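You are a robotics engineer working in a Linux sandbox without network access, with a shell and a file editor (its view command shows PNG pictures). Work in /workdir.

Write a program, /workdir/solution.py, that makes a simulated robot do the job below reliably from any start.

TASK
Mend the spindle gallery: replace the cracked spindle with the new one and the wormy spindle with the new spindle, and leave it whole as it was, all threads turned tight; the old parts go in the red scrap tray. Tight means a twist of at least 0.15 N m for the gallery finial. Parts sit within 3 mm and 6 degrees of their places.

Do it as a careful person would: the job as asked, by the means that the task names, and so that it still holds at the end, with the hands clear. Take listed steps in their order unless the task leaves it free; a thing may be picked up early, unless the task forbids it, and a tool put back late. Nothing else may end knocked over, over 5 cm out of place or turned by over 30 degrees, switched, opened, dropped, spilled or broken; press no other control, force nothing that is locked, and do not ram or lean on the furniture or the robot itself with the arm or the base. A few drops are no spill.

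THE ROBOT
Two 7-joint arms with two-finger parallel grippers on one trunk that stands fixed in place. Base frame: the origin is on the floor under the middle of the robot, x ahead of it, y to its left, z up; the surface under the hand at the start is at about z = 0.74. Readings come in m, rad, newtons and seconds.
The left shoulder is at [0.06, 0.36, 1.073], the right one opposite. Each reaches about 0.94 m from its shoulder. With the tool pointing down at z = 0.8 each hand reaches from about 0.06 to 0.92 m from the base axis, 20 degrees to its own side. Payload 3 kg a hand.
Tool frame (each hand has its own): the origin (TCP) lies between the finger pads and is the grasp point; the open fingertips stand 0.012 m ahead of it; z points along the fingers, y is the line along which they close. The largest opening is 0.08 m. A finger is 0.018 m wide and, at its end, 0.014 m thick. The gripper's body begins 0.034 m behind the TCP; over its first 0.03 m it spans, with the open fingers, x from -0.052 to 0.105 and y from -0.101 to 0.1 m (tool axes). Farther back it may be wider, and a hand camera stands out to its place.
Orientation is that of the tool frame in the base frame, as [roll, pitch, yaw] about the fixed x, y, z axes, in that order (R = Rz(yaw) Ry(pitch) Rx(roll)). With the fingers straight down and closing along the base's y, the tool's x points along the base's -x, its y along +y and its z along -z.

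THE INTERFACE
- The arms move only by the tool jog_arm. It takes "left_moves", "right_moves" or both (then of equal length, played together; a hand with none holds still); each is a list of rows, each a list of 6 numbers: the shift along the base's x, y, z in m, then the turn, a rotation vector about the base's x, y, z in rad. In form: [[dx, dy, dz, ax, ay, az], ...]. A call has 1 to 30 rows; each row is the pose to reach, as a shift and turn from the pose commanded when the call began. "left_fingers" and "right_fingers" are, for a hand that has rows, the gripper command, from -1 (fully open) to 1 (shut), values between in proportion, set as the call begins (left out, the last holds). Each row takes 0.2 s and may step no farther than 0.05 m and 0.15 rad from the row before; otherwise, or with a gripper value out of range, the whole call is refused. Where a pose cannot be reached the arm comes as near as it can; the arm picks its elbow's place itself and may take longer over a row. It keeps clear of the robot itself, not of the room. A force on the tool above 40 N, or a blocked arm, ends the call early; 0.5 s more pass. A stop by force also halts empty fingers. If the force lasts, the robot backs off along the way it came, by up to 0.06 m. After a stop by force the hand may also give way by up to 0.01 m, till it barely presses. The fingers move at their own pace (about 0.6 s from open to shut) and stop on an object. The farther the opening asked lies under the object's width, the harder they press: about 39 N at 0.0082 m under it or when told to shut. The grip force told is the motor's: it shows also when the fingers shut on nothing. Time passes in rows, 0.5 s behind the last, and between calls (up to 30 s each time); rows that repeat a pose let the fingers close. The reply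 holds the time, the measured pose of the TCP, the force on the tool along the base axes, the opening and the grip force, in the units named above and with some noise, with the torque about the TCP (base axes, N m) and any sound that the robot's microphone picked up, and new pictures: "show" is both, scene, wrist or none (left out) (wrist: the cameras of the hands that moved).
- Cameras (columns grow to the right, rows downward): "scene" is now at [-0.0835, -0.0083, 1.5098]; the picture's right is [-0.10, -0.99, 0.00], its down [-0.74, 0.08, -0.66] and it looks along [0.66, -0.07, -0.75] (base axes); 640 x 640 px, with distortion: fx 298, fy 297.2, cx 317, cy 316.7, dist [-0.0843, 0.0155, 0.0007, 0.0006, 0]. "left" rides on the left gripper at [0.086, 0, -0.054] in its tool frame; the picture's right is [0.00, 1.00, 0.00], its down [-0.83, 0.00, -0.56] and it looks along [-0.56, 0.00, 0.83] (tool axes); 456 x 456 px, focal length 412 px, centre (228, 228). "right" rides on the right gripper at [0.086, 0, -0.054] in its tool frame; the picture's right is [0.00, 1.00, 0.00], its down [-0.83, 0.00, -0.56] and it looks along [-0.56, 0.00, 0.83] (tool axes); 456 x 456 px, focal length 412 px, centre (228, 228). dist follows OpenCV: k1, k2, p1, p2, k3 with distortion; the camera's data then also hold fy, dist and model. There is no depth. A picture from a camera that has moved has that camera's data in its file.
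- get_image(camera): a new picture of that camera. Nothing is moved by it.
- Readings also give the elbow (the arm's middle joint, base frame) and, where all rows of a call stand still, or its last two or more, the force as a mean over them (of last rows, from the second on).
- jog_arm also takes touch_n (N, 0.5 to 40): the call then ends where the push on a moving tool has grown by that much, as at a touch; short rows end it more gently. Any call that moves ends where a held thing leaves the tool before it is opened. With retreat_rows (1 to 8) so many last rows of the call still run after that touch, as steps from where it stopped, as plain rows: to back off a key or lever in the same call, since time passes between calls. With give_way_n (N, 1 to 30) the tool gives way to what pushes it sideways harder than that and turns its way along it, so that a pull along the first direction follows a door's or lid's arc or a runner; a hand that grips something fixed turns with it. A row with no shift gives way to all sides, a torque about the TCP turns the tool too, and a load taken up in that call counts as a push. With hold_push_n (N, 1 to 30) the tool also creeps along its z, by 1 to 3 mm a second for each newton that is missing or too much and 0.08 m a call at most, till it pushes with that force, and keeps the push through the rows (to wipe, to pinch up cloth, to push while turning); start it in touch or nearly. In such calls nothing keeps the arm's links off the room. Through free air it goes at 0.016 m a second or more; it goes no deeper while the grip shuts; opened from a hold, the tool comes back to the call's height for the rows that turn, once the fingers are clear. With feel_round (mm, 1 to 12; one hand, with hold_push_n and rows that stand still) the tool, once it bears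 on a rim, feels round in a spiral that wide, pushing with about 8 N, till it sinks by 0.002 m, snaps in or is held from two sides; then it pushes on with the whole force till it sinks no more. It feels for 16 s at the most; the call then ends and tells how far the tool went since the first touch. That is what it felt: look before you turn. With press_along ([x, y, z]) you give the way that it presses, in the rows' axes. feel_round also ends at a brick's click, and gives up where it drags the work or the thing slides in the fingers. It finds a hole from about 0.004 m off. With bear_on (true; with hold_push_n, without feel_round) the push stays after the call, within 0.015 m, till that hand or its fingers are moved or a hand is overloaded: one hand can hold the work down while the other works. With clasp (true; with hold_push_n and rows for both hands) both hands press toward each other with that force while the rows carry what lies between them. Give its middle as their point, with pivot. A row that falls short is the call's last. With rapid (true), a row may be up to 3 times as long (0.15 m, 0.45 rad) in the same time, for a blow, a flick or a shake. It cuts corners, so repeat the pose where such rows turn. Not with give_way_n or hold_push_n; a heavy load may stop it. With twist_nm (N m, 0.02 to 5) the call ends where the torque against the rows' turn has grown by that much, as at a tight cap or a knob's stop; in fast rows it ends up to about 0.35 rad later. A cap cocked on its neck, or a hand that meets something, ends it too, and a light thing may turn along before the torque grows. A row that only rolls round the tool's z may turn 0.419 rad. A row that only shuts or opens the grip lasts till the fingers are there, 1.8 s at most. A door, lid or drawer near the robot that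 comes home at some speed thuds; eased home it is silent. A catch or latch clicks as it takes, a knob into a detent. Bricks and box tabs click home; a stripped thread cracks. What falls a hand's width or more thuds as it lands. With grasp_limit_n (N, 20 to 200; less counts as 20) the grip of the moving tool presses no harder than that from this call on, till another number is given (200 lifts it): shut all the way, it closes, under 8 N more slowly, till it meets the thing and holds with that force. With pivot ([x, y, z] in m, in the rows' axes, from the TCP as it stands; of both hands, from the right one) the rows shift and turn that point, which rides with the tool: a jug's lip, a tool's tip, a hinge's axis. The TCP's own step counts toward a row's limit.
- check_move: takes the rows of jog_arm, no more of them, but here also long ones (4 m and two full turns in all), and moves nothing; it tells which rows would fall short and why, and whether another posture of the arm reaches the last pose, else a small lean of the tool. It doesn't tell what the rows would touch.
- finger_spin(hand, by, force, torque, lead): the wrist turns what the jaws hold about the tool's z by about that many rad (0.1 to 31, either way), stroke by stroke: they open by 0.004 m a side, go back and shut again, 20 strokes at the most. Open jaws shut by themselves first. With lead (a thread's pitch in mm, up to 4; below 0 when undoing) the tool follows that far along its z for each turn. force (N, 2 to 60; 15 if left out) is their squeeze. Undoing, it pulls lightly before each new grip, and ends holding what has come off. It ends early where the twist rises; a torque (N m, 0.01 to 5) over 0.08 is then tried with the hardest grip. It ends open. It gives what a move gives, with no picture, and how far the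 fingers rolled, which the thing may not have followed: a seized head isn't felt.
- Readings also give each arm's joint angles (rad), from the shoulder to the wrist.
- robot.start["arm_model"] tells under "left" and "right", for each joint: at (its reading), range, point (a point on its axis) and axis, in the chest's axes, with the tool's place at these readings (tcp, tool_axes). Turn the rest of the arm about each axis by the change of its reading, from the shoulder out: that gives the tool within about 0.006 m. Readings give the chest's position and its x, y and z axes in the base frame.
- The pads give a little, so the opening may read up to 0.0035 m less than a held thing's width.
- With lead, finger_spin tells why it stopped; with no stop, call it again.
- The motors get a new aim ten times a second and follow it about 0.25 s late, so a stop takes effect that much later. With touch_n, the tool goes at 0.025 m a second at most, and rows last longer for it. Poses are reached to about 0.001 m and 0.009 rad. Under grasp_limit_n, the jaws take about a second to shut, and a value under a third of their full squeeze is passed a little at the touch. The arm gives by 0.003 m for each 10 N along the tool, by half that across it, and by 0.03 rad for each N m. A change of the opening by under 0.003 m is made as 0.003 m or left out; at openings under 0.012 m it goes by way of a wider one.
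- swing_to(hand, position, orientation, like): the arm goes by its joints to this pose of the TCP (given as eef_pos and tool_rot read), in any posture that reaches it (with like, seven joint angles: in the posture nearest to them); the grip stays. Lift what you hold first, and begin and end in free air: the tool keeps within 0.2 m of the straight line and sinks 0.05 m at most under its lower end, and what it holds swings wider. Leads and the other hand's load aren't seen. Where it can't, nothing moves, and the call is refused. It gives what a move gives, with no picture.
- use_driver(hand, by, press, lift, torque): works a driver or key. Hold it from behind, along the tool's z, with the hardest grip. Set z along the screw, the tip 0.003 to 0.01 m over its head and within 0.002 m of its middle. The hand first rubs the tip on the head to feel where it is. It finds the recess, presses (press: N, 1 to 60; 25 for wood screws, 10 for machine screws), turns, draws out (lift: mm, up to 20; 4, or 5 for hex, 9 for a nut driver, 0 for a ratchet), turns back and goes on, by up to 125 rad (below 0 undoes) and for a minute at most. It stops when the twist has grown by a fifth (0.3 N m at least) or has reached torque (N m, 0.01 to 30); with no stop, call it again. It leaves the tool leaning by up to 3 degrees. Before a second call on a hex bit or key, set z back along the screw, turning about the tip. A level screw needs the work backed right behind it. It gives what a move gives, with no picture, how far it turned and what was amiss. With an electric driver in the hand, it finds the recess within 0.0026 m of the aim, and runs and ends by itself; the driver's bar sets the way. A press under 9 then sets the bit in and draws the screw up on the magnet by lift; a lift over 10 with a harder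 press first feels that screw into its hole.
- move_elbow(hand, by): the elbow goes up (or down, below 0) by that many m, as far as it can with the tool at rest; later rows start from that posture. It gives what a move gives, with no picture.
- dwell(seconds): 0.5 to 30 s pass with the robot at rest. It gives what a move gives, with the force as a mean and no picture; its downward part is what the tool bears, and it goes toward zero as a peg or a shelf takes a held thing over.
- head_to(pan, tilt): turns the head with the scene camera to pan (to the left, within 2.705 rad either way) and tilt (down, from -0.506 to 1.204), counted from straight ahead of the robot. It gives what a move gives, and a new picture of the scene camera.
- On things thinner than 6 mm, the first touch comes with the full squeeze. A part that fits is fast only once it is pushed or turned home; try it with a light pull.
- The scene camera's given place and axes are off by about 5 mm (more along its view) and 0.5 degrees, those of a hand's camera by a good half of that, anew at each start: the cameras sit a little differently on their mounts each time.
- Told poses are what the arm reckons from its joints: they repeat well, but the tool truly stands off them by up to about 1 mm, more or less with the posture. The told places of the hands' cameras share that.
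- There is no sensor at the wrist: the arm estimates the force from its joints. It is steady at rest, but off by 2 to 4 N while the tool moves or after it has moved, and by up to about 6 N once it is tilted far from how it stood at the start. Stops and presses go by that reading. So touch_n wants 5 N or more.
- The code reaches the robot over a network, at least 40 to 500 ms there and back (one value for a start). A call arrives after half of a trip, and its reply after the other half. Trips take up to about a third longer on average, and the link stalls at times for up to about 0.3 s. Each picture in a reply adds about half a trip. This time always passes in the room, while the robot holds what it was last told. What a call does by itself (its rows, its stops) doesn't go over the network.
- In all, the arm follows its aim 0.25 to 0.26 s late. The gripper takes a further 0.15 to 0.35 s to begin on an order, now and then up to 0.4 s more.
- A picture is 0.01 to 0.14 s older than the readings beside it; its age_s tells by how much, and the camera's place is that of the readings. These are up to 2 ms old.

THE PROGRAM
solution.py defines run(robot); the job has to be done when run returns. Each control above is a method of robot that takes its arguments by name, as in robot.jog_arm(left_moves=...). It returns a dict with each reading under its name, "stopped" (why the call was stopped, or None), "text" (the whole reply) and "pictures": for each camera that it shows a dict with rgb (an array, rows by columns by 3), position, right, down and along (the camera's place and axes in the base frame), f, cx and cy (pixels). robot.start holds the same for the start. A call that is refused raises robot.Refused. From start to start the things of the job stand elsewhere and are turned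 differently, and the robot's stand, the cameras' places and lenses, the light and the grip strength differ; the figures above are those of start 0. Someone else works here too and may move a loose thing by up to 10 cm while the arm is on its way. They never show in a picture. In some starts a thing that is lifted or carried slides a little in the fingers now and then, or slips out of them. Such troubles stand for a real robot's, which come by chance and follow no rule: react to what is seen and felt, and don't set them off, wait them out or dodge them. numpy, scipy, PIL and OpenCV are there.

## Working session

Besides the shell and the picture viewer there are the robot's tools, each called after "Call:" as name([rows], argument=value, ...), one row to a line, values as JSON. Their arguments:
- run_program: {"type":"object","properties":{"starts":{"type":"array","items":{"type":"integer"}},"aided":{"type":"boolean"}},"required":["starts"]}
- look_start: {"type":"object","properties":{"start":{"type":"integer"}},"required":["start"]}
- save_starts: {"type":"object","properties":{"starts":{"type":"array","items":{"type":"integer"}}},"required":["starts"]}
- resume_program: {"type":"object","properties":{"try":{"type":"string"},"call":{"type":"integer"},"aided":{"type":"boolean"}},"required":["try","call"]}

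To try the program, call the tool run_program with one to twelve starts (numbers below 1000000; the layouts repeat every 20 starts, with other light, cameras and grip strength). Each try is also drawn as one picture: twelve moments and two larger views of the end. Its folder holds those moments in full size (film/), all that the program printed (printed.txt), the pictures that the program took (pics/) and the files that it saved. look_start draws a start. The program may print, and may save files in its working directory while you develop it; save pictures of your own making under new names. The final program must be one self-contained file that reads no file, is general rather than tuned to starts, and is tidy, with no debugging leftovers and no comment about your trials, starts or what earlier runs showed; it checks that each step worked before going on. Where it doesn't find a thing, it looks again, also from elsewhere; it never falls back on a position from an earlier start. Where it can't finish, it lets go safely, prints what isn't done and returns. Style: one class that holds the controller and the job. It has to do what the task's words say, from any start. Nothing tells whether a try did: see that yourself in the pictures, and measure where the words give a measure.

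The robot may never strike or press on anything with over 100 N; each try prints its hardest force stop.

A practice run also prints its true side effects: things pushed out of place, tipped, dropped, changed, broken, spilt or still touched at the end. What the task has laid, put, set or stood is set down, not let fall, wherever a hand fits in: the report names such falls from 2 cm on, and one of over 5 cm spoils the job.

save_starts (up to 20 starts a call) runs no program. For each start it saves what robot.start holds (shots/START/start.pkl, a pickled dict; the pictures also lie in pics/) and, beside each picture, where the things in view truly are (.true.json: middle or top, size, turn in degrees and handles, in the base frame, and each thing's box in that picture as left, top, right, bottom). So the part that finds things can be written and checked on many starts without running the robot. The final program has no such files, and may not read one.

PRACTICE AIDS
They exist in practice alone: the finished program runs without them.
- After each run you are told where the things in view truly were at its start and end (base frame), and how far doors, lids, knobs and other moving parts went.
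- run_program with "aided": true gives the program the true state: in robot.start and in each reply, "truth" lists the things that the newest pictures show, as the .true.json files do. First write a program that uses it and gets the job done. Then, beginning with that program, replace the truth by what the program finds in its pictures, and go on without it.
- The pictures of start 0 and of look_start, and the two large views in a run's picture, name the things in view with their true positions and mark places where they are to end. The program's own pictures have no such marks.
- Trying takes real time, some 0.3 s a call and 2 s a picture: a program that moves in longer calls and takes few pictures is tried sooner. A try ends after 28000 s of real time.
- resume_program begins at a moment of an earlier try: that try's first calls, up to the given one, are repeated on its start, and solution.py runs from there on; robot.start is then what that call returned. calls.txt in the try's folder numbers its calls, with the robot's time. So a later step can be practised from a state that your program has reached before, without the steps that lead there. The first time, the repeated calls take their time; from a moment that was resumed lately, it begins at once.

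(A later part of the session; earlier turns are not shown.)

```bash
cd /workdir && sed -n 330,700p src/b_job.py
```

```text
            if found.support > 0.4 and found.contrast > 0.28 and found.support + found.contrast > 1.0:
                return found.T
        raise RuntimeError(f'the {name} is not to be found')

    def seek_tray(self, hand):
        scrap = [part for part in self.old if self.in_tray(part)]
        before, self.tray = self.tray, self.seek(hand, 'scrap tray', TRAY, self.tray, HALF_TURN)
        for part in scrap:
            part.T = pose(self.tray[:3, 3] - before[:3, 3]) @ part.T

    def seek_stand(self, hand):
        self.stand = self.seek(hand, 'stand of the new spindles', stand(self.stocked), self.stand, FULL_TURN)

    def look_round(self, hand, spot):
        """Views of a spot on the table from several sides."""
        self.set_jaws(hand, 0.08)
        self.table_views = [
            covered(self.look_from(hand, viewpoint(spot + 0.03 * UP, 0.4, yaw * SIDE[hand], lean)), self.obstacles())
            for yaw, lean in ((0.0, 0.1), (1.3, 0.0), (0.0, -0.45), (-1.5, 0.0))]
        return self.table_views

    def find(self, hand, part):
        """Finds a part that lies loose, whichever way, near where it was last seen."""
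        part.T, what = None, part.what
        others = [other.T for other in self.old if other.T is not None and other.what is what]
        room = (lattice(0.26, 5 * MM)[:, None] + np.arange(5, 165, 5)[:, None] * MM * UP).reshape(-1, 3)
        for spot in self.spots_round(part.last_seen, 0.2):
            views = [uncovered(view, what) for view in self.look_round(hand, spot)]
            for found in find_fallen(views, what, strays(views, what.tint, spot + room, self.obstacles(what.tint))):
                if (found.support > 0.58 and found.contrast > 0.25
                        and all(apart(found.T @ at(z=44), T @ at(z=44)) > 0.008 for T in others)):
                    part.T = part.last_seen = pose(found.T[:3, 3]) if tilt(found.T) < 0.12 and what is FINIAL else found.T
                    return
        raise RuntimeError(f'the {part.name} is not to be found')

    # ------------------------------------------------------------ loose parts

    def misfit(self, part, grip):
        """How far a grip is from one with which the part can be put in its place."""
        grip = inverse(part.shaft) @ grip
        lean = grip_lean(grip)
        if not part.leans:
            return max(0.0, 0.55 - abs(lean))
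        crossing = grip[2, 3] - grip[0, 3] * np.tan(np.pi / 2 - lean) if abs(lean) > 0.15 else part.holds[0]
        return (max(0.0, part.leans[0] - lean, lean - part.leans[1])
                + 20 * max(0.0, abs(crossing - part.holds[0]) - part.slack))

    def plan_grip(self, hand, part, T):
        """The handiest grip on a part at pose T for which there is room. Jaws that close askew turn it straight."""
        shaft, options = T @ part.shaft, []
        if part is self.rail and shaft[:3, 2] @ self.base[:3, 1] * SIDE[hand] > 0:
            shaft = nudge(shaft, [0, 0, 0, np.pi, 0, 0])
        axis = shaft[:3, 2]
        for yaw, lean, hold, back in itertools.product(FULL_TURN + np.arctan2(axis[1], axis[0]), np.arange(-5, 6) * 0.15,
                                                       part.holds, (0, 3, 6, 9, 12)):
            goal = tool_pose(place(shaft, hold * UP), yaw, lean) @ at(z=-back)
            x, y, z = axis @ goal[:3, :3]
            skew = np.arcsin(min(abs(y), 1.0))
            if skew < (1.1 if part.what is SPINDLE else 0.2) and back * np.hypot(x, y) < (7 if part is self.finial else 10):
                grip = part.shaft @ tool_pose(hold * UP, 0, np.arctan2(-x, -z)) @ at(z=-back)
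                cost = (self.misfit(part, grip) + 4 * skew + 0.4 * abs(lean) + 0.02 * back + 0.05 * abs(self.roll(hand, goal))
                        + (10 * abs(hold) if part is self.rail else 0))
                opening = min(0.08, (part.widths.max() + 0.018 * np.sin(skew)) / np.cos(skew) + 0.011)
                options.append(NS(cost=cost, goal=goal, grip=grip, opening=opening))
        options.sort(key=lambda option: option.cost)
        for margin in (7 * MM, 3 * MM):
            for option in options:
                if margin > 3 * MM and option.cost > options[0].cost + 0.5:
                    break
                if self.has_room(hand, option.goal, option.opening, margin) and self.can_visit(hand, option.goal):
                    return option
        raise RuntimeError(f'there is no room to grip the {part.name} where it lies')

    def pick_up(self, hand, part):
        """Grips and lifts a part that has been found."""
        T, part.T = part.T, None
        self.park(hand)
        plan = self.plan_grip(hand, part, T)
        self.set_jaws(hand, plan.opening)
        view = covered(self.look_from(hand, raised(plan.goal, 0.05)), self.obstacles())
        found = fit([view], part.what, T, np.repeat([2 * MM, 0.02], 3), 10)
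        if found.support < 0.35 or found.contrast < 0.15:
            raise RuntimeError(f'the {part.name} is no longer where it was seen')
        goal = pose((place(found.T @ inverse(T), plan.goal[:3, 3]) - plan.goal[:3, 3]) * [1, 1, 0]) @ plan.goal
        self.jog(hand, goal, 0.01, touch_n=7)
        short = self.tool(hand)[2, 3] - goal[2, 3]
        if short > 5 * MM:
            raise RuntimeError(f'the {hand} hand does not get down to the {part.name}')
        self.settle(hand, raised(goal, short + MM if self.now['stopped'] else 0))
        self.grasp(hand, part, plan.grip @ inverse(goal) @ self.tool(hand))
        self.move(hand, raised(self.tool(hand), 0.03), 0.005, touch_n=20)

    def hold(self, hand, part):
        """Sees to it that the hand holds the part so that it can be put in its place, changing the grip if need be."""
        for _ in range(4):
            if not self.load[hand]:
                self.find(hand, part)
                self.pick_up(hand, part)
            if self.misfit(part, part.grip) < 0.15 and part.width < part.widths[0] + 3 * MM < part.width + 6 * MM:
                return
            self.lay_aside(hand)
        raise RuntimeError(f'the {part.name} cannot be brought into a proper grip')

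    def is_bare(self, points):
        """Whether the last views of the table show nothing but its even top under these points."""
        points, seen = points * [1, 1, 0] + self.table * UP, False
        for view in self.table_views:
            pixels = project(view, points[in_sight(view, points)])
            if len(pixels) > 0.8 * len(points):
                shade, seen = sample(view.rgb, pixels).sum(1), True
                if sample(view.tints['plain'], pixels).mean() < 0.9 or shade.std() > 0.2 * shade.mean():
                    return False
        return seen

    def free_place(self, hand):
        """A tool pose that sets the finial upright, or a spindle level, on bare table where it can be gripped well."""
        part = self.load[hand]
        lean, stands = grip_lean(part.grip), part is self.finial
        lean = np.clip(lean if stands else lean - np.sign(lean) * np.pi / 2, -0.75, 0.42)
        middle = place(self.base, [-0.13, 0, TABLE_Z * MM])
        spots = middle + lattice(0.32, 0.02)
        spots = spots[(gaps(spots, self.obstacles()) > 0.025) & (place(inverse(self.base), spots)[:, 0] < 0)]
        merit = np.minimum(gaps(spots, self.obstacles()), 0.045) - 0.1 * np.linalg.norm(spots - middle, axis=1)
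        for spot in spots[np.argsort(-merit)][:250]:
            poses = [tool_pose(spot, yaw, lean) for yaw in FULL_TURN[::2]]
            for T in sorted(poses, key=lambda T: abs(self.roll(hand, T))):
                body = place(T @ inverse(part.grip), skin(part.what.solids))
                tips = place(T, skin(fingers(part.width + 0.013), 1.0))
                T = raised(T, self.table + MM - np.vstack([body, tips])[:, 2].min())
                rest = T @ inverse(part.grip)
                if stands:
                    again = pose(spot, turn(UP * tool_yaw(T))) @ self.FINIAL_GRIP
                else:
                    again = pose(rest[:3, 3] * [1, 1, 0] + (self.table + 0.01) * UP,
                                 lying(unit(rest[:3, 2] * [1, 1, 0]))) @ tool_pose([0, 0, 83 * MM], 0, 0.97) @ at(z=-9)
                low = np.vstack([place(P, HAND_SKIN) for P in (T, again)])
                ground = (body[::12, None] + lattice(0.012, 0.012)).reshape(-1, 3)
                if (gaps(body, self.obstacles()).min() > 0.015 and all(self.has_room(hand, P, 0.04, 0.01) for P in (T, again))
                        and self.is_bare(np.vstack([ground, low[low[:, 2] < self.table + 0.042][::4]]))
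                        and self.can_visit(hand, T)):
                    return T
        raise RuntimeError(f'there is no free place for the {part.name}')

    def lay_aside(self, hand):
        """Sets the load down on the table. A rail that is held on edge is then tipped over on to its face."""
        part = self.load[hand]
        goal = raised(self.aside(hand), (TABLE_Z - RAIL_Z - 20) * MM) if part is self.rail else self.free_place(hand)
        self.travel(hand, raised(goal, 0.04))
        if not self.jog(hand, raised(goal, -0.012), 0.01, touch_n=6):
            raise RuntimeError(f'the {part.name} did not meet the table')
        self.release(hand)
        if part is self.rail and part.width < part.widths[0]:
            self.set_jaws(hand, 0.08)
            self.move(hand, pose(self.tool(hand)[:3, 3] * [1, 1, 0] + (self.table + 0.036) * UP, goal[:3, :3]))
            self.jog(hand, self.tool(hand) @ at(y=55), 0.005, touch_n=10)
        self.move(hand, raised(self.tool(hand), 0.05), 0.015)

    # ------------------------------------------------------------ getting to know the place

    def survey(self):
        """Finds the gallery, the stand and the tray with the head camera, and shares out the work."""
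        for hand in SIDE:
            self.park(hand)
        for pan, tilt_down in ((0.0, 0.8), (0.4, 0.9), (-0.4, 0.9), (0.0, 0.6)):
            self.call('head_to', pan=pan, tilt=tilt_down)
            view = self.look('scene')
            ahead = pose([0.65, pan, TABLE_HEIGHT]) @ at(z=-TABLE_Z)
            found = locate(view, gallery(), ahead, 0.45, np.linspace(-1.4, 1.4, 17))
            if found.support > 0.5 and found.contrast > 0.35:
                break
        else:
            raise RuntimeError('the gallery is not to be found')
        self.base = found.T
        around = pose(place(self.base, UP * TABLE_Z * MM))
        self.stand = locate(view, stand(), around, 0.4, HALF_TURN, avoid=[(BOARD, self.base)]).T
        self.tray = locate(view, TRAY, around, 0.45, HALF_TURN, avoid=[(BOARD, self.base)]).T
        hands = sorted(SIDE, key=lambda hand: SIDE[hand] * (self.stand[1, 3] - self.base[1, 3]))
        if not self.in_reach(hands[0], self.base @ at(z=FINIAL_Z + 60) @ self.FINIAL_GRIP):
            hands.reverse()
        self.holder, self.fitter = hands

    def feel_height(self, hand):
        """How high the gallery stands, from a touch on its rail with the fingertips."""
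        self.set_jaws(hand, 0.012)
        spot = self.base @ tool_pose(np.array([0, 77 * SIDE[hand], FINIAL_Z + FINGERTIP]) * MM)
        self.travel(hand, raised(spot, 0.012))
        if not self.jog(hand, raised(spot, -0.009), 0.001, touch_n=6):
            raise RuntimeError(f'the {hand} hand does not feel the rail')
        height = self.tool(hand)[2, 3] - (FINIAL_Z + FINGERTIP) * MM
        self.move(hand, raised(self.tool(hand), 0.04))
        self.set_jaws(hand, 0.08)
        return height

    def calibrate(self, hand, poses):
        """Finds how the hand's camera sits on its mount, from views of the gallery at these tool poses."""
        for yaw in (0.0, 0.3, -0.3):
            overview = self.look_at_gallery(hand, (0, 0, 80), 0.42, yaw, 0.2)
            found = locate(overview, self.gallery(), self.base, 0.06, (-0.08, 0, 0.08))
            if found.support > 0.35 and found.contrast > 0.25:
                break
        else:
            raise RuntimeError(f'the {hand} hand does not see the gallery')
        self.base = found.T
        views = [overview] + [self.look_from(hand, self.base @ T) for T in poses]
        rough = fit([tinted(view, 'teal') for view in views], self.gallery(), self.base,
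                    [8 * MM, 8 * MM, 3 * MM, 0.002, 0.002, 0.02], 30, mount=self.mount[hand])
        self.base = upright(rough.T)
        self.base[2, 3] = self.feel_height(hand)
        found = max((fit(views, self.gallery(), self.base, [3 * MM, 3 * MM, 0.05 * MM, 0.002, 0.002, 0.01], reach,
                         mount=rough.mount) for reach in (8, 14)), key=lambda f: f.support)
        if found.support < 0.6:
            raise RuntimeError(f'the views of the {hand} hand do not agree')
        self.mount[hand], self.base = found.mount, upright(found.T)
        self.table = self.base[2, 3] + TABLE_Z * MM
        for view in views:
            view.eye = nudge(view.told, found.mount)
        return views

    def rate_spindles(self, hand, yaw=0.0):
        """The blemishes of the spindle in each slot."""
        rating = {}
        for y in (-77, 77):
            view = self.look_at_gallery(hand, (0, y, 68), 0.25, yaw, 0.5)
            base = self.measure_base([view])
            rating.update({slot: blemishes(view, base @ at(0, slot, SLOT_Z)) for slot in SLOTS if slot * y > 0})
        return rating

    def examine(self):
        """Readies the hand that changes the spindles, and finds the slots of the cracked and the wormy one."""
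        hand = self.fitter
        self.calibrate(hand, [viewpoint(np.array(point) * MM, distance, yaw * SIDE[hand], lean)
                              for point, distance, yaw, lean in (((0, 0, 110), 0.22, 1.0, -0.2),
                                                                 ((0, 0, 110), 0.22, -1.0, 0.0),
                                                                 ((0, 50, 90), 0.2, 0.0, 0.6),
                                                                 ((0, -50, 90), 0.2, 0.0, 0.6))])
        worst = {slot: NS(share=0.0, length=0.0) for slot in SLOTS}
        for yaw in (0.0, 0.5, -0.5):
            for slot, seen in self.rate_spindles(hand, yaw).items():
                worst[slot] = max(worst[slot], seen, key=lambda b: b.share)
            order = sorted(SLOTS, key=lambda slot: -worst[slot].share)
            if worst[order[1]].share > 0.015 + 2 * worst[order[2]].share:
                break
        else:
            raise RuntimeError('the damaged spindles cannot be told from the sound ones')
        self.stand = self.seek(hand, 'stand with the new spindles', stand(), self.stand, HALF_TURN)
        self.park(hand)
        return sorted(order[:2], key=lambda slot: -worst[slot].length)

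    # ------------------------------------------------------------ the finial

    def round_poses(self, hand, T):
        """Tool poses over T, a quarter turn apart, across the range of the wrist."""
        middle = self.bearing(hand, T) - SIDE[hand] * np.pi / 4
        return [tool_pose(T[:3, 3], middle + SIDE[hand] * k * np.pi / 2) for k in (1.5, 0.5, -0.5, -1.5)]

    def centre_on_finial(self, hand, centre):
        """Brings the open jaws round the finial on its stud, and returns how high it stands over the rail."""
        seat = pose(centre)
        view = self.look(hand)
        found = max((fit([view], FINIAL, raised(seat, z * MM), [0.5 * MM, 0.5 * MM, 2 * MM, 0.01, 0.01, 0])
                     for z in (0, 2, 4, 6)), key=lambda f: f.support)
        if found.support < 0.35:
            raise RuntimeError('the finial is not to be seen on its stud')
        height = found.T[2, 3] - centre[2]
        goal = tool_pose(centre + UP * np.clip(height + 12.5 * MM, 14 * MM, 19 * MM), tool_yaw(self.tool(hand)))
        if apart(goal, self.tool(hand)) > 0.01:
            self.move(hand, goal, 0.01, touch_n=10)
        self.settle(hand, goal)
        return height

    def unscrew_finial(self):
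        hand = self.holder
        over = self.round_poses(hand, self.base @ at(z=FINIAL_Z + 75))
        views = self.calibrate(hand, [viewpoint(UP * 0.09, 0.24, lean=0.5)] + [inverse(self.base) @ T for T in over])
        centre = fit(views[2:], FINIAL, self.base @ at(z=FINIAL_Z), [2 * MM, 2 * MM, 0.3 * MM, 0, 0, 0]).T[:3, 3]
        self.finial_spot = self.free_spot(hand)
        self.set_jaws(hand, 0.04)
        self.travel(hand, tool_pose(centre + 0.05 * UP, tool_yaw(self.tool(hand))))
        before = -np.inf
        for _ in range(10):
            height = self.centre_on_finial(hand, centre)
            if height > 4.5 * MM and height - before < 1.2 * MM and self.draw_finial_off():
                return
            before = height
            stopped = self.call('finger_spin', hand=hand, by=-31, force=30, torque=0.6, lead=-1.0)
            if 'come off' in (stopped or '') and self.draw_finial_off():
                return
        raise RuntimeError('the finial does not come off')

    def draw_finial_off(self):
        """Lifts the finial a little, and tells whether the gallery stayed behind; if not, lets it down again."""
        hand, start = self.holder, self.tool(self.holder)
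        self.grasp(hand, self.finial, tool_pose(start[:3, 3], tool_yaw(start)) @ inverse(self.FINIAL_GRIP))
        self.jog(hand, raised(start, 0.006), 0.002, touch_n=20)
        view = self.past_load(hand, self.look(hand))
        stayed, rose = (fit([view], self.gallery(), raised(self.base, z), [MM, MM, 0.3 * MM, 0.002, 0.002, 0.004])
                        for z in (0, 0.005))
        if stayed.support > rose.support and not self.now['stopped']:
            self.move(hand, raised(start, 0.02), 0.005, touch_n=10)
            return True
        self.jog(hand, start, 0.002, touch_n=8)
        self.release(hand)
        self.finial.home = True
        return False

    def free_spot(self, hand):
        """A tool pose at which the finial can be stood on bare table in front of the gallery."""
        middle = place(self.base, [-0.13, 0, TABLE_Z * MM])
        view = self.look_from(hand, viewpoint(middle, 0.38, heading(self.base), -0.25))
        self.tray = self.seek(hand, 'scrap tray', TRAY, self.tray, HALF_TURN, view)
        spots = middle + lattice(0.2, 0.01)
        patches = project(view, spots[:, None] + lattice(0.025, 0.005))
        shade = sample(view.rgb, patches).sum(2)
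        bare = ((sample(view.tints['plain'], patches).mean(1) > 0.93) & in_frame(view, patches).all(1)
                & (shade.std(1) < 0.15 * shade.mean(1)))
        merit = np.minimum(gaps(spots, self.obstacles()), 0.045) - 0.1 * np.linalg.norm(spots - middle, axis=1)
        for spot in spots[bare][np.argsort(-merit[bare])][:60]:
            T = self.best_pose(hand, [pose(spot, turn(UP * yaw)) @ self.FINIAL_GRIP for yaw in FULL_TURN[::2]], 0.04)
            if T is not None and self.clearance(T, 0.04) > 0.012:
                return T
        raise RuntimeError('there is no free place for the finial')

    def best_pose(self, hand, poses, opening, enough=0.02):
        """Of the tool poses in reach, the one that leaves the hand most room, with the wrist least turned."""
        poses = [T for T in poses if self.in_reach(hand, T)]
        return max(poses, default=None,
                   key=lambda T: min(self.clearance(T, opening), enough) - 0.001 * abs(self.roll(hand, T)))

    def set_finial_down(self):
        hand = self.holder
        self.travel(hand, raised(self.finial_spot, 0.04))
        if not self.jog(hand, raised(self.finial_spot, -0.006), 0.01, touch_n=6):
            raise RuntimeError('the finial did not meet the table')
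        self.release(hand)
        self.move(hand, raised(self.tool(hand), 0.05))

    def fetch_finial(self):
        hand, finial = self.holder, self.finial
        self.set_jaws(hand, 0.045)
        self.tray = self.seek(hand, 'scrap tray', TRAY, self.tray, HALF_TURN)
        T = self.seek(hand, 'finial', FINIAL, finial.T, (0,))
        goal = self.best_pose(hand, [P @ self.FINIAL_GRIP for P in turned(T, FULL_TURN)], 0.045)
        self.travel(hand, raised(goal, 0.04))
        found = locate(self.look(hand), FINIAL, T, 0.015)
        if found.support < 0.4 or found.contrast < 0.3:
            raise RuntimeError('the finial is no longer where it was seen')
        goal = pose(found.T[:3, 3] - T[:3, 3]) @ goal
        self.move(hand, goal, 0.01, touch_n=10)
        self.settle(hand, goal)
        self.grasp(hand, finial, goal @ inverse(self.FINIAL_GRIP))

    def find_stud(self, hand):
        """Where the finial's underside comes to lie on the rail, measured from all round."""
        views = [self.look_from(hand, T) for T in self.round_poses(hand, self.base @ at(z=FINIAL_Z + 50))]
        base = self.measure_base(views)
        found = fit(views, thing('gold', [STUD], screens=rail_shapes(RAIL_Z)[0]), base, [MM, MM, 0.2 * MM, 0, 0, 0], 4)
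        return place(found.T, UP * FINIAL_Z * MM)

    def start_finial(self, centre):
        """Sets the held finial on top of its stud. The touch tells how far it has slid down, the picture the rest."""
        hand, finial = self.holder, self.finial
        top = pose(centre + STUD_LENGTH * MM * UP, self.base[:3, :3])
        self.travel(hand, raised(top, 0.025) @ finial.grip)
        for _ in range(4):
            self.settle(hand, raised(top, 0.008) @ finial.grip)
            self.jog(hand, raised(self.tool(hand), -0.014), 0.0015, touch_n=5)
            resting = raised(self.held(hand), top[2, 3] - self.held(hand)[2, 3])
            found = fit([tinted(self.look(hand), 'gold')], FINIAL, resting, [4 * MM, 0.3 * MM, 0.1 * MM, 0, 0.05, 0],
                        24, axes=self.tool(hand))
            finial.grip = inverse(found.T) @ self.tool(hand)
            if self.now['stopped'] and apart(found.T, top) < 2 * MM and tilt(found.T) < 0.08:
```

```bash
cd /workdir && sed -n 700,930p src/b_job.py; cat dev/hooks.py
```

```text
            if self.now['stopped'] and apart(found.T, top) < 2 * MM and tilt(found.T) < 0.08:
                self.load[hand], finial.home = None, True
                return
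            self.move(hand, raised(self.tool(hand), 0.008))
        raise RuntimeError('the finial does not come to sit on its stud')

    def tighten_finial(self, centre):
        hand, was_down = self.holder, False
        for _ in range(9):
            stopped = self.call('finger_spin', hand=hand, by=31, force=15, torque=0.3, lead=1.0)
            down = self.centre_on_finial(hand, centre) < 2.2 * MM
            if down and (stopped or was_down) and self.turn_finial_hard(hand):
                self.move(hand, raised(self.tool(hand), 0.05))
                return
            was_down = down
        raise RuntimeError('the finial does not turn tight')

    def turn_finial_hard(self, hand):
        """A short stroke with a firm grip, whose slipping limits the twist. Tells whether the finial resisted it."""
        middle = self.bearing(hand, self.tool(hand)) - SIDE[hand] * np.pi / 4
        centre, yaw = self.tool(hand)[:3, 3], middle + np.clip(self.roll(hand, self.tool(hand)), -1.0, 1.5)
        for lead in (0.4, 0.2):
            self.move(hand, tool_pose(centre, yaw + lead))
        self.set_jaws(hand, 0.0, grasp_limit_n=32)
        resisted = self.jog(hand, tool_pose(centre, yaw - 0.2), twist_nm=self.TIGHT_TWIST, turn_step=0.03)
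        self.jog(hand, tool_pose(centre, tool_yaw(self.tool(hand)) - 0.45))
        self.set_jaws(hand, 0.04)
        return bool(resisted)

    # ------------------------------------------------------------ the rail

    def lift_rail(self):
        hand, rail = self.holder, self.rail
        grip = tool_pose([0, 0, 3 * MM], -SIDE[hand] * np.pi / 2)
        self.set_jaws(hand, 0.05)
        view = self.look_from(hand, self.base @ at(z=RAIL_Z + 45) @ grip)
        found = fit([view], RAIL, self.base @ at(z=RAIL_Z), [1.5 * MM, 1.5 * MM, 0.5 * MM, 0, 0, 0.005])
        if found.support < 0.45:
            raise RuntimeError('the rail is not to be seen on the gallery')
        self.move(hand, found.T @ grip, 0.01, touch_n=10)
        self.settle(hand, found.T @ grip)
        self.grasp(hand, rail, found.T)
        self.move(hand, raised(self.tool(hand), 0.03), 0.005, touch_n=15)
        aside = self.base @ at(0, SIDE[hand] * 550, RAIL_Z + 35) @ grip
        self.travel(hand, aside, strict=False)

    def refit_rail(self):
        hand, rail = self.holder, self.rail
        views = []
        for x in (-45, 0):
            view = self.look_from(hand, self.base @ at(x, 0, RAIL_Z + 48) @ rail.grip)
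            self.measure_load(hand, view)
            views.append(self.past_load(hand, view))
        seat = self.measure_base(views) @ at(z=RAIL_Z)
        self.settle(hand, raised(seat, 0.024) @ rail.grip)
        self.jog(hand, raised(self.tool(hand), -0.028), 0.003, touch_n=8)
        if self.held(hand)[2, 3] - seat[2, 3] > 2.5 * MM:
            raise RuntimeError('the rail does not go down over its pins')
        self.release(hand)
        rail.home = True
        self.move(hand, raised(self.tool(hand), 0.05))

    # ------------------------------------------------------------ the spindles

    def spindle_grip(self, stops, leans):
        """A grip on a spindle's upper collar with which the arm gets to all the stops."""
        for yaw, lean in itertools.product((0.0, -0.3, 0.3), leans):
            grip = tool_pose([0, 0, 83 * MM], yaw, lean)
            if self.can_visit(self.fitter, *(T @ grip for T in stops)):
                return grip
        raise RuntimeError('the spindle is out of reach')

    def take_spindle(self, part, T, grip):
        """Grips the spindle that stands at pose T."""
        hand = self.fitter
        self.set_jaws(hand, 0.034)
        view = self.look_from(hand, raised(T @ grip @ at(z=-35), 0.015))
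        found = locate(view, SPINDLE, T, 0.006, spread=(2 * MM, 2 * MM, 0.5 * MM, 0.01, 0.01, 0))
        if found.support < 0.4:
            raise RuntimeError(f'the {part.name} is not to be seen in its place')
        goal = pose(place(found.T, grip[:3, 3]), T[:3, :3] @ grip[:3, :3])
        self.move(hand, goal, 0.01, touch_n=10)
        self.settle(hand, goal)
        self.grasp(hand, part, goal @ inverse(grip))

    def porch(self, slot):
        """Where a spindle is carried in front of its slot, clear of the gallery."""
        return self.base @ at(-100, 0.7 * slot, SLOT_Z + 26)

    def draw_out(self, hand):
        self.move(hand, raised(self.tool(hand), 0.02), 0.005, touch_n=30)

    def tray_pose(self, hand):
        """The tool pose that lays the held spindle in the tray, nearly level and with its foot on the floor."""
        part, options = self.load[hand], []
        axis = np.linspace(-11, 102, 8)[:, None] * UP * MM
        level = pose(R=turn(-UP * tool_yaw(part.grip)))
        taken = self.scrap if len(self.scrap) else np.zeros((1, 3))
        for yaw, x, y in itertools.product(FULL_TURN, (-26, -13, 0, 13, 26), (-40, -20, 0, 20, 40)):
            lying = at(x, y, TRAY_FLOOR + 9.5) @ pose(R=turn(UP * yaw)) @ at(x=-43) @ pose(R=turn(Y * 1.25)) @ level
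            points = place(lying, axis)[:, :2]
            margin = (np.array([64.5, 92]) * MM - np.abs(points)).min()
            T = self.tray @ lying @ part.grip
            if margin > 0.015 and self.in_reach(hand, T) and self.in_reach(hand, raised(T, 0.17)):
                room = np.linalg.norm(points[:, None] - taken[:, :2], axis=2).min(initial=0.024)
                rolled = abs(self.roll(hand, T) - self.roll(hand, self.tool(hand)))
                options.append((min(margin, 0.025) + 2 * room - 0.004 * rolled, T))
        options = [(merit + 5 * min(self.clearance(T, 0.032), 0.008), T)
                   for merit, T in sorted(options, key=lambda o: -o[0])[:120]]
        for _, T in sorted(options, key=lambda o: -o[0]):
            if self.can_visit(hand, T):
                return T
        raise RuntimeError('the tray is out of reach')

    def lay_in_tray(self):
        hand = self.fitter
        self.measure_load(hand, self.look(hand))
        goal = self.tray_pose(hand)
        self.travel(hand, raised(goal, 0.05))
        self.jog(hand, goal, 0.01, touch_n=6)
        view = self.past_load(hand, self.look(hand))
        floor = place(self.held(hand), np.outer([-11, 20, 50, 80], UP * MM))[:, None] + lattice(0.012, 0.004)
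        floor = floor.reshape(-1, 3) * [1, 1, 0] + UP * (self.table + TRAY_FLOOR * MM)
        pixels = project(view, floor[in_sight(view, floor)])
        if apart(self.tool(hand), goal) > 0.022 or sample(view.tints['plain'], pixels).sum() > 0.1 * len(pixels):
            raise RuntimeError('the tray is no longer where it was seen')
        self.release(hand)
        self.move(hand, raised(self.tool(hand), 0.17))

    def count_scrap(self):
        """How many spindles lie in the tray, by the area of wood on its floor."""
        hand = self.fitter
        self.set_jaws(hand, 0.08)
        view = self.look_from(hand, viewpoint(self.tray[:3, 3], 0.32, self.bearing(hand, self.tray), -0.35))
        self.tray = self.seek(hand, 'scrap tray', TRAY, self.tray, HALF_TURN, view)
        points = lattice(0.09, 2 * MM) + UP * (TRAY_FLOOR + 10) * MM
        points = points[np.abs(points[:, 0]) < 63 * MM]
        self.scrap = points[sample(view.tints['wood'], project(view, place(self.tray, points))) > 0.5]
        return len(self.scrap) * 4 / 1600

    def insert_spindle(self, slot):
        hand = self.fitter
        part = self.load[hand]
        foot = place(inverse(part.grip), -11 * MM * UP)
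        for T in (self.porch(slot), self.base @ at(0, slot, SLOT_Z + 26)):
            self.travel(hand, T @ part.grip)
        for x, y in self.NUDGES:
            for height in (18, 14):
                view = self.look(hand)
                self.measure_load(hand, view)
                hole = place(self.measure_base([self.past_load(hand, view)]), np.array([x, slot + y, SLOT_Z]) * MM)
                seat = pose(hole, turn(UP * (tool_yaw(self.tool(hand)) - tool_yaw(part.grip))))
                self.settle(hand, raised(seat, height * MM) @ part.grip, foot)
            self.jog(hand, raised(self.tool(hand), -0.017), 0.002, touch_n=5)
            if self.held(hand)[2, 3] - hole[2] < 3 * MM:
                break
            self.move(hand, raised(self.tool(hand), 0.008))
        else:
            raise RuntimeError(f'the {part.name} does not go into its hole')
        self.release(hand)
        self.filled.append(slot)
        self.move(hand, raised(self.tool(hand) @ at(z=-35), 0.015), 0.015)

    # ------------------------------------------------------------ the job

    def persist(self, hand, step, *arguments):
        """Does a step; after a setback, gets the hand clear and tries it again."""
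        for tries_left in (2, 1, 0):
            try:
                return step(*arguments)
            except RuntimeError as setback:
                if not tries_left:
                    raise
                print(f'Setback: {setback}; trying again.')
                self.jog(hand, raised(self.tool(hand), 0.03), 0.01, touch_n=20)

    def scrap_spindle(self, part, slot):
        self.tray = self.seek(self.fitter, 'scrap tray', TRAY, self.tray, HALF_TURN)
        if part.home:
            self.park(self.fitter)
            seat = self.base @ at(0, slot, SLOT_Z)
            self.take_spindle(part, seat, self.spindle_grip([seat, self.porch(slot)], (0.7, 0.6)))
            self.filled.remove(slot)
            self.draw_out(self.fitter)
            self.travel(self.fitter, self.porch(slot) @ part.grip)
        if not self.load[self.fitter]:
            raise LookupError(f'the {part.name} is lost')
        self.lay_in_tray()
        self.count_scrap()

    def fit_spindle(self, part, slot):
        hand = self.fitter
        if part.home:
            self.park(hand)
            self.stand = self.seek(hand, 'stand with the new spindles', stand(self.stocked), self.stand, FULL_TURN)
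            hole = min(self.stocked, key=lambda y: apart(self.stand @ at(0, y), self.porch(slot)))
            T = pose(place(self.stand, np.array([0, hole, STAND_Z]) * MM), self.base[:3, :3])
            self.take_spindle(part, T, self.spindle_grip([T, self.base @ at(0, slot, SLOT_Z)], (0.4, 0.55, 0.25)))
            self.stocked.remove(hole)
            self.draw_out(hand)
        if not self.load[hand]:
            raise LookupError(f'the {part.name} is lost')
        self.insert_spindle(slot)

    def run(self):
        self.survey()
        cracked, wormy = self.examine()
        self.unscrew_finial()
        self.set_finial_down()
        self.lift_rail()
        for name, slot in (('cracked', cracked), ('wormy', wormy)):
            old, new = (NS(name=kind + ' spindle', what=SPINDLE, width=19 * MM, T=None, home=True) for kind in (name, 'new'))
            self.persist(self.fitter, self.scrap_spindle, old, slot)
            self.persist(self.fitter, self.fit_spindle, new, slot)
        self.park(self.fitter)
        self.persist(self.holder, self.refit_rail)
        centre = self.find_stud(self.holder)
        self.persist(self.holder, self.fetch_finial)
        self.start_finial(centre)
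        self.tighten_finial(centre)
        self.rate_spindles(self.holder)
        self.park(self.holder)


def run(robot):
    GalleryMender(robot).run()


# ================================================================ DEV HOOKS (not in the final program)
import functools, pickle, sys, traceback
np.set_printoptions(precision=4, suppress=True, linewidth=250)
LOG = open('log.txt', 'w')
STATE = NS(job=None, calls=0, truth=None, depth=0, drop=None, pics=[])
def log(*a): print(' ' * STATE.depth, *a, file=LOG, flush=True)
def _short(v):
    if isinstance(v, np.ndarray) and v.shape == (4, 4): return '<%s h%.1f t%.1f>' % (v[:3, 3].round(4), np.degrees(heading(v)), np.degrees(tilt(v)))
    if isinstance(v, NS) and hasattr(v, 'support'): return '%s s%.2f c%.2f' % (_short(v.T), v.support, v.contrast)
    if isinstance(v, NS): return getattr(v, 'name', getattr(v, 'tint', 'ns'))
    if isinstance(v, (list, tuple)) and len(v) and isinstance(v[0], (NS, np.ndarray)): return '[%d]' % len(v)
    if isinstance(v, float): return '%.4f' % v
    return str(v)[:150]
def _truth(keys=('finial', 'rail', 'spindle', 'base', 'red scrap')):
    return '; '.join('%s %s y%d t%d' % (o['name'].replace('gallery ', '').replace('spindle', 'sp'), o['centre'], o['yaw'], o['tilt']) for o in STATE.truth or []
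                     if 'centre' in o and any(k in o['name'] for k in keys) and 'leaflet' not in o['name'])
def _drop(robot, kw):
    """practice only: lets the held part go once it has been carried STATE.drop[name] metres"""
    hand = 'left' if 'left_moves' in kw else 'right'
    part = STATE.job.load[hand]
    if not part or hand + '_fingers' in kw: return None
    left = STATE.drop(part)
    if left is None: return None
    rows = np.array(kw[hand + '_moves']); way = np.cumsum(np.linalg.norm(np.diff(np.vstack([np.zeros(6), rows])[:, :3], axis=0), axis=1))
    if way[-1] < left[0]: left[0] -= way[-1]; return None
    k = int(np.searchsorted(way, left[0])); left[0] = np.inf
    job = STATE.job; start = job.tool(hand)
    poses = [pose(start[:3, 3] + r[:3], turn(r[3:]) @ start[:3, :3]) for r in rows]
    k = max(0, k - 1)
    if k: job.now = robot.jog_arm(**job.rows(hand, poses[:k])); STATE.calls += 1
    log('DROP', part.name, _short(job.held(hand)))
    job.now = robot.jog_arm(**job.rows(hand, poses[k:k + 4]), **{hand + '_fingers': float(1 - (part.width + 0.012) / 0.04)}); STATE.calls += 2
    r = robot.dwell(seconds=1.5); r['stopped'] = 'the held thing left the tool'
    return r
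class _Robot:
    def __init__(self, robot): self._r = robot; self.start = robot.start; self.Refused = robot.Refused
    def __getattr__(self, name):
        def f(**kw):
            r = _drop(self._r, kw) if name == 'jog_arm' and STATE.drop else None
            if r is None: r = getattr(self._r, name)(**kw); STATE.calls += 1
            if name == 'get_image': STATE.pics.append(r['pictures'][kw['camera']])
            if name == 'get_image':
                STATE.truth = r.get('truth'); log('  #%d pic %s | %s' % (STATE.calls, kw['camera'], _truth()))
            elif name == 'check_move':
                if 'every row is in reach' not in r['text']: log('  #%d check' % STATE.calls, r['text'][:200])
            elif 'time' in r:
                h = kw.get('hand') or ('left' if 'left_moves' in kw else 'right')
                extra = {k: v for k, v in kw.items() if not k.endswith('_moves') and k != 'hand'}
                more = [l for l in r['text'].split('\n') if not l.startswith(('left_', 'right_', 'chest', 'head', 'time')) and 'joints allow' not in l]
                log('  #%d %.1fs %s %s n%d %s ->' % (STATE.calls, r['time'], name[:4], h[0], len(kw.get(h + '_moves', [])), extra or ''), r[h + '_eef_pos'], r[h + '_tool_rot'], 'F', r[h + '_ft_force'], 'Tz', r[h + '_torque'][2], 'o', r[h + '_opening'], r[h + '_gripper_force'], 'q', np.round(r[h + '_joint angles'], 1).tolist(), *(['!!'] + more if more else []))
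            return r
        return f
def _wrap(fn, name, skip=0):
    @functools.wraps(fn)
    def f(*a, **k):
        if skip: log('> %s' % name, *[_short(v) for v in a[skip:]])
        STATE.depth += 1
        try: r = fn(*a, **k)
        except RuntimeError as e:
            if not getattr(e, 'seen', 0): log('XX', name, e); e.seen = 1
            raise
        finally: STATE.depth -= 1
        if name == 'measure_load':
            p = a[0].load[a[1]]; log('< load', _short(a[0].held(a[1])), 'tcp in part', p.grip[:3, 3], 'lean %.3f' % np.arctan2(p.grip[0, 2], -p.grip[2, 2]))
        elif name == 'calibrate': log('< mount', a[0].mount[a[1]], _short(a[0].base))
        elif name == 'rate_spindles': log('<', {k: '%.3f/%.0f' % (b.share, b.length * 1e3) for k, b in r.items()})
        elif r is not None: log('< %s' % name, _short(r))
        return r
    return f
_QUIET = {'persist', 'can_visit', 'path', 'rows', 'route', 'call', 'tool', 'opening', 'held', 'bearing', 'roll', 'in_reach', 'jog', 'move', 'settle', 'travel', 'set_jaws', 'check_load', 'look', 'look_from', 'look_at_gallery', 'gallery', 'obstacles', 'clearance', 'past_load', 'round_poses', 'best_pose', 'run', 'middle_yaw', 'model', 'hang', 'porch'}
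for _n, _f in list(vars(GalleryMender).items()):
    if callable(_f) and not _n.startswith('_') and _n not in _QUIET: setattr(GalleryMender, _n, _wrap(_f, _n, 1))
locate = _wrap(locate, 'locate')
_fit = fit
def fit(views, what, T, *a, **k):
    r = _fit(views, what, T, *a, **k)
    if sys._getframe(1).f_code.co_name != 'locate': log('   fit', what.tint, _short(r))
    return r
def run(robot):
    STATE.job = GalleryMender(_Robot(robot))
    try: STATE.job.run()
    except Exception as e:
        log(traceback.format_exc()); print('FAILED', repr(e)[:200])
        if isinstance(e, LookupError) or any(getattr(p, 'dropped', 0) for p in (STATE.job.finial, STATE.job.rail)):
            robot.dwell(seconds=2); STATE.truth = robot.get_image(camera='scene').get('truth'); log('END', _truth())
```

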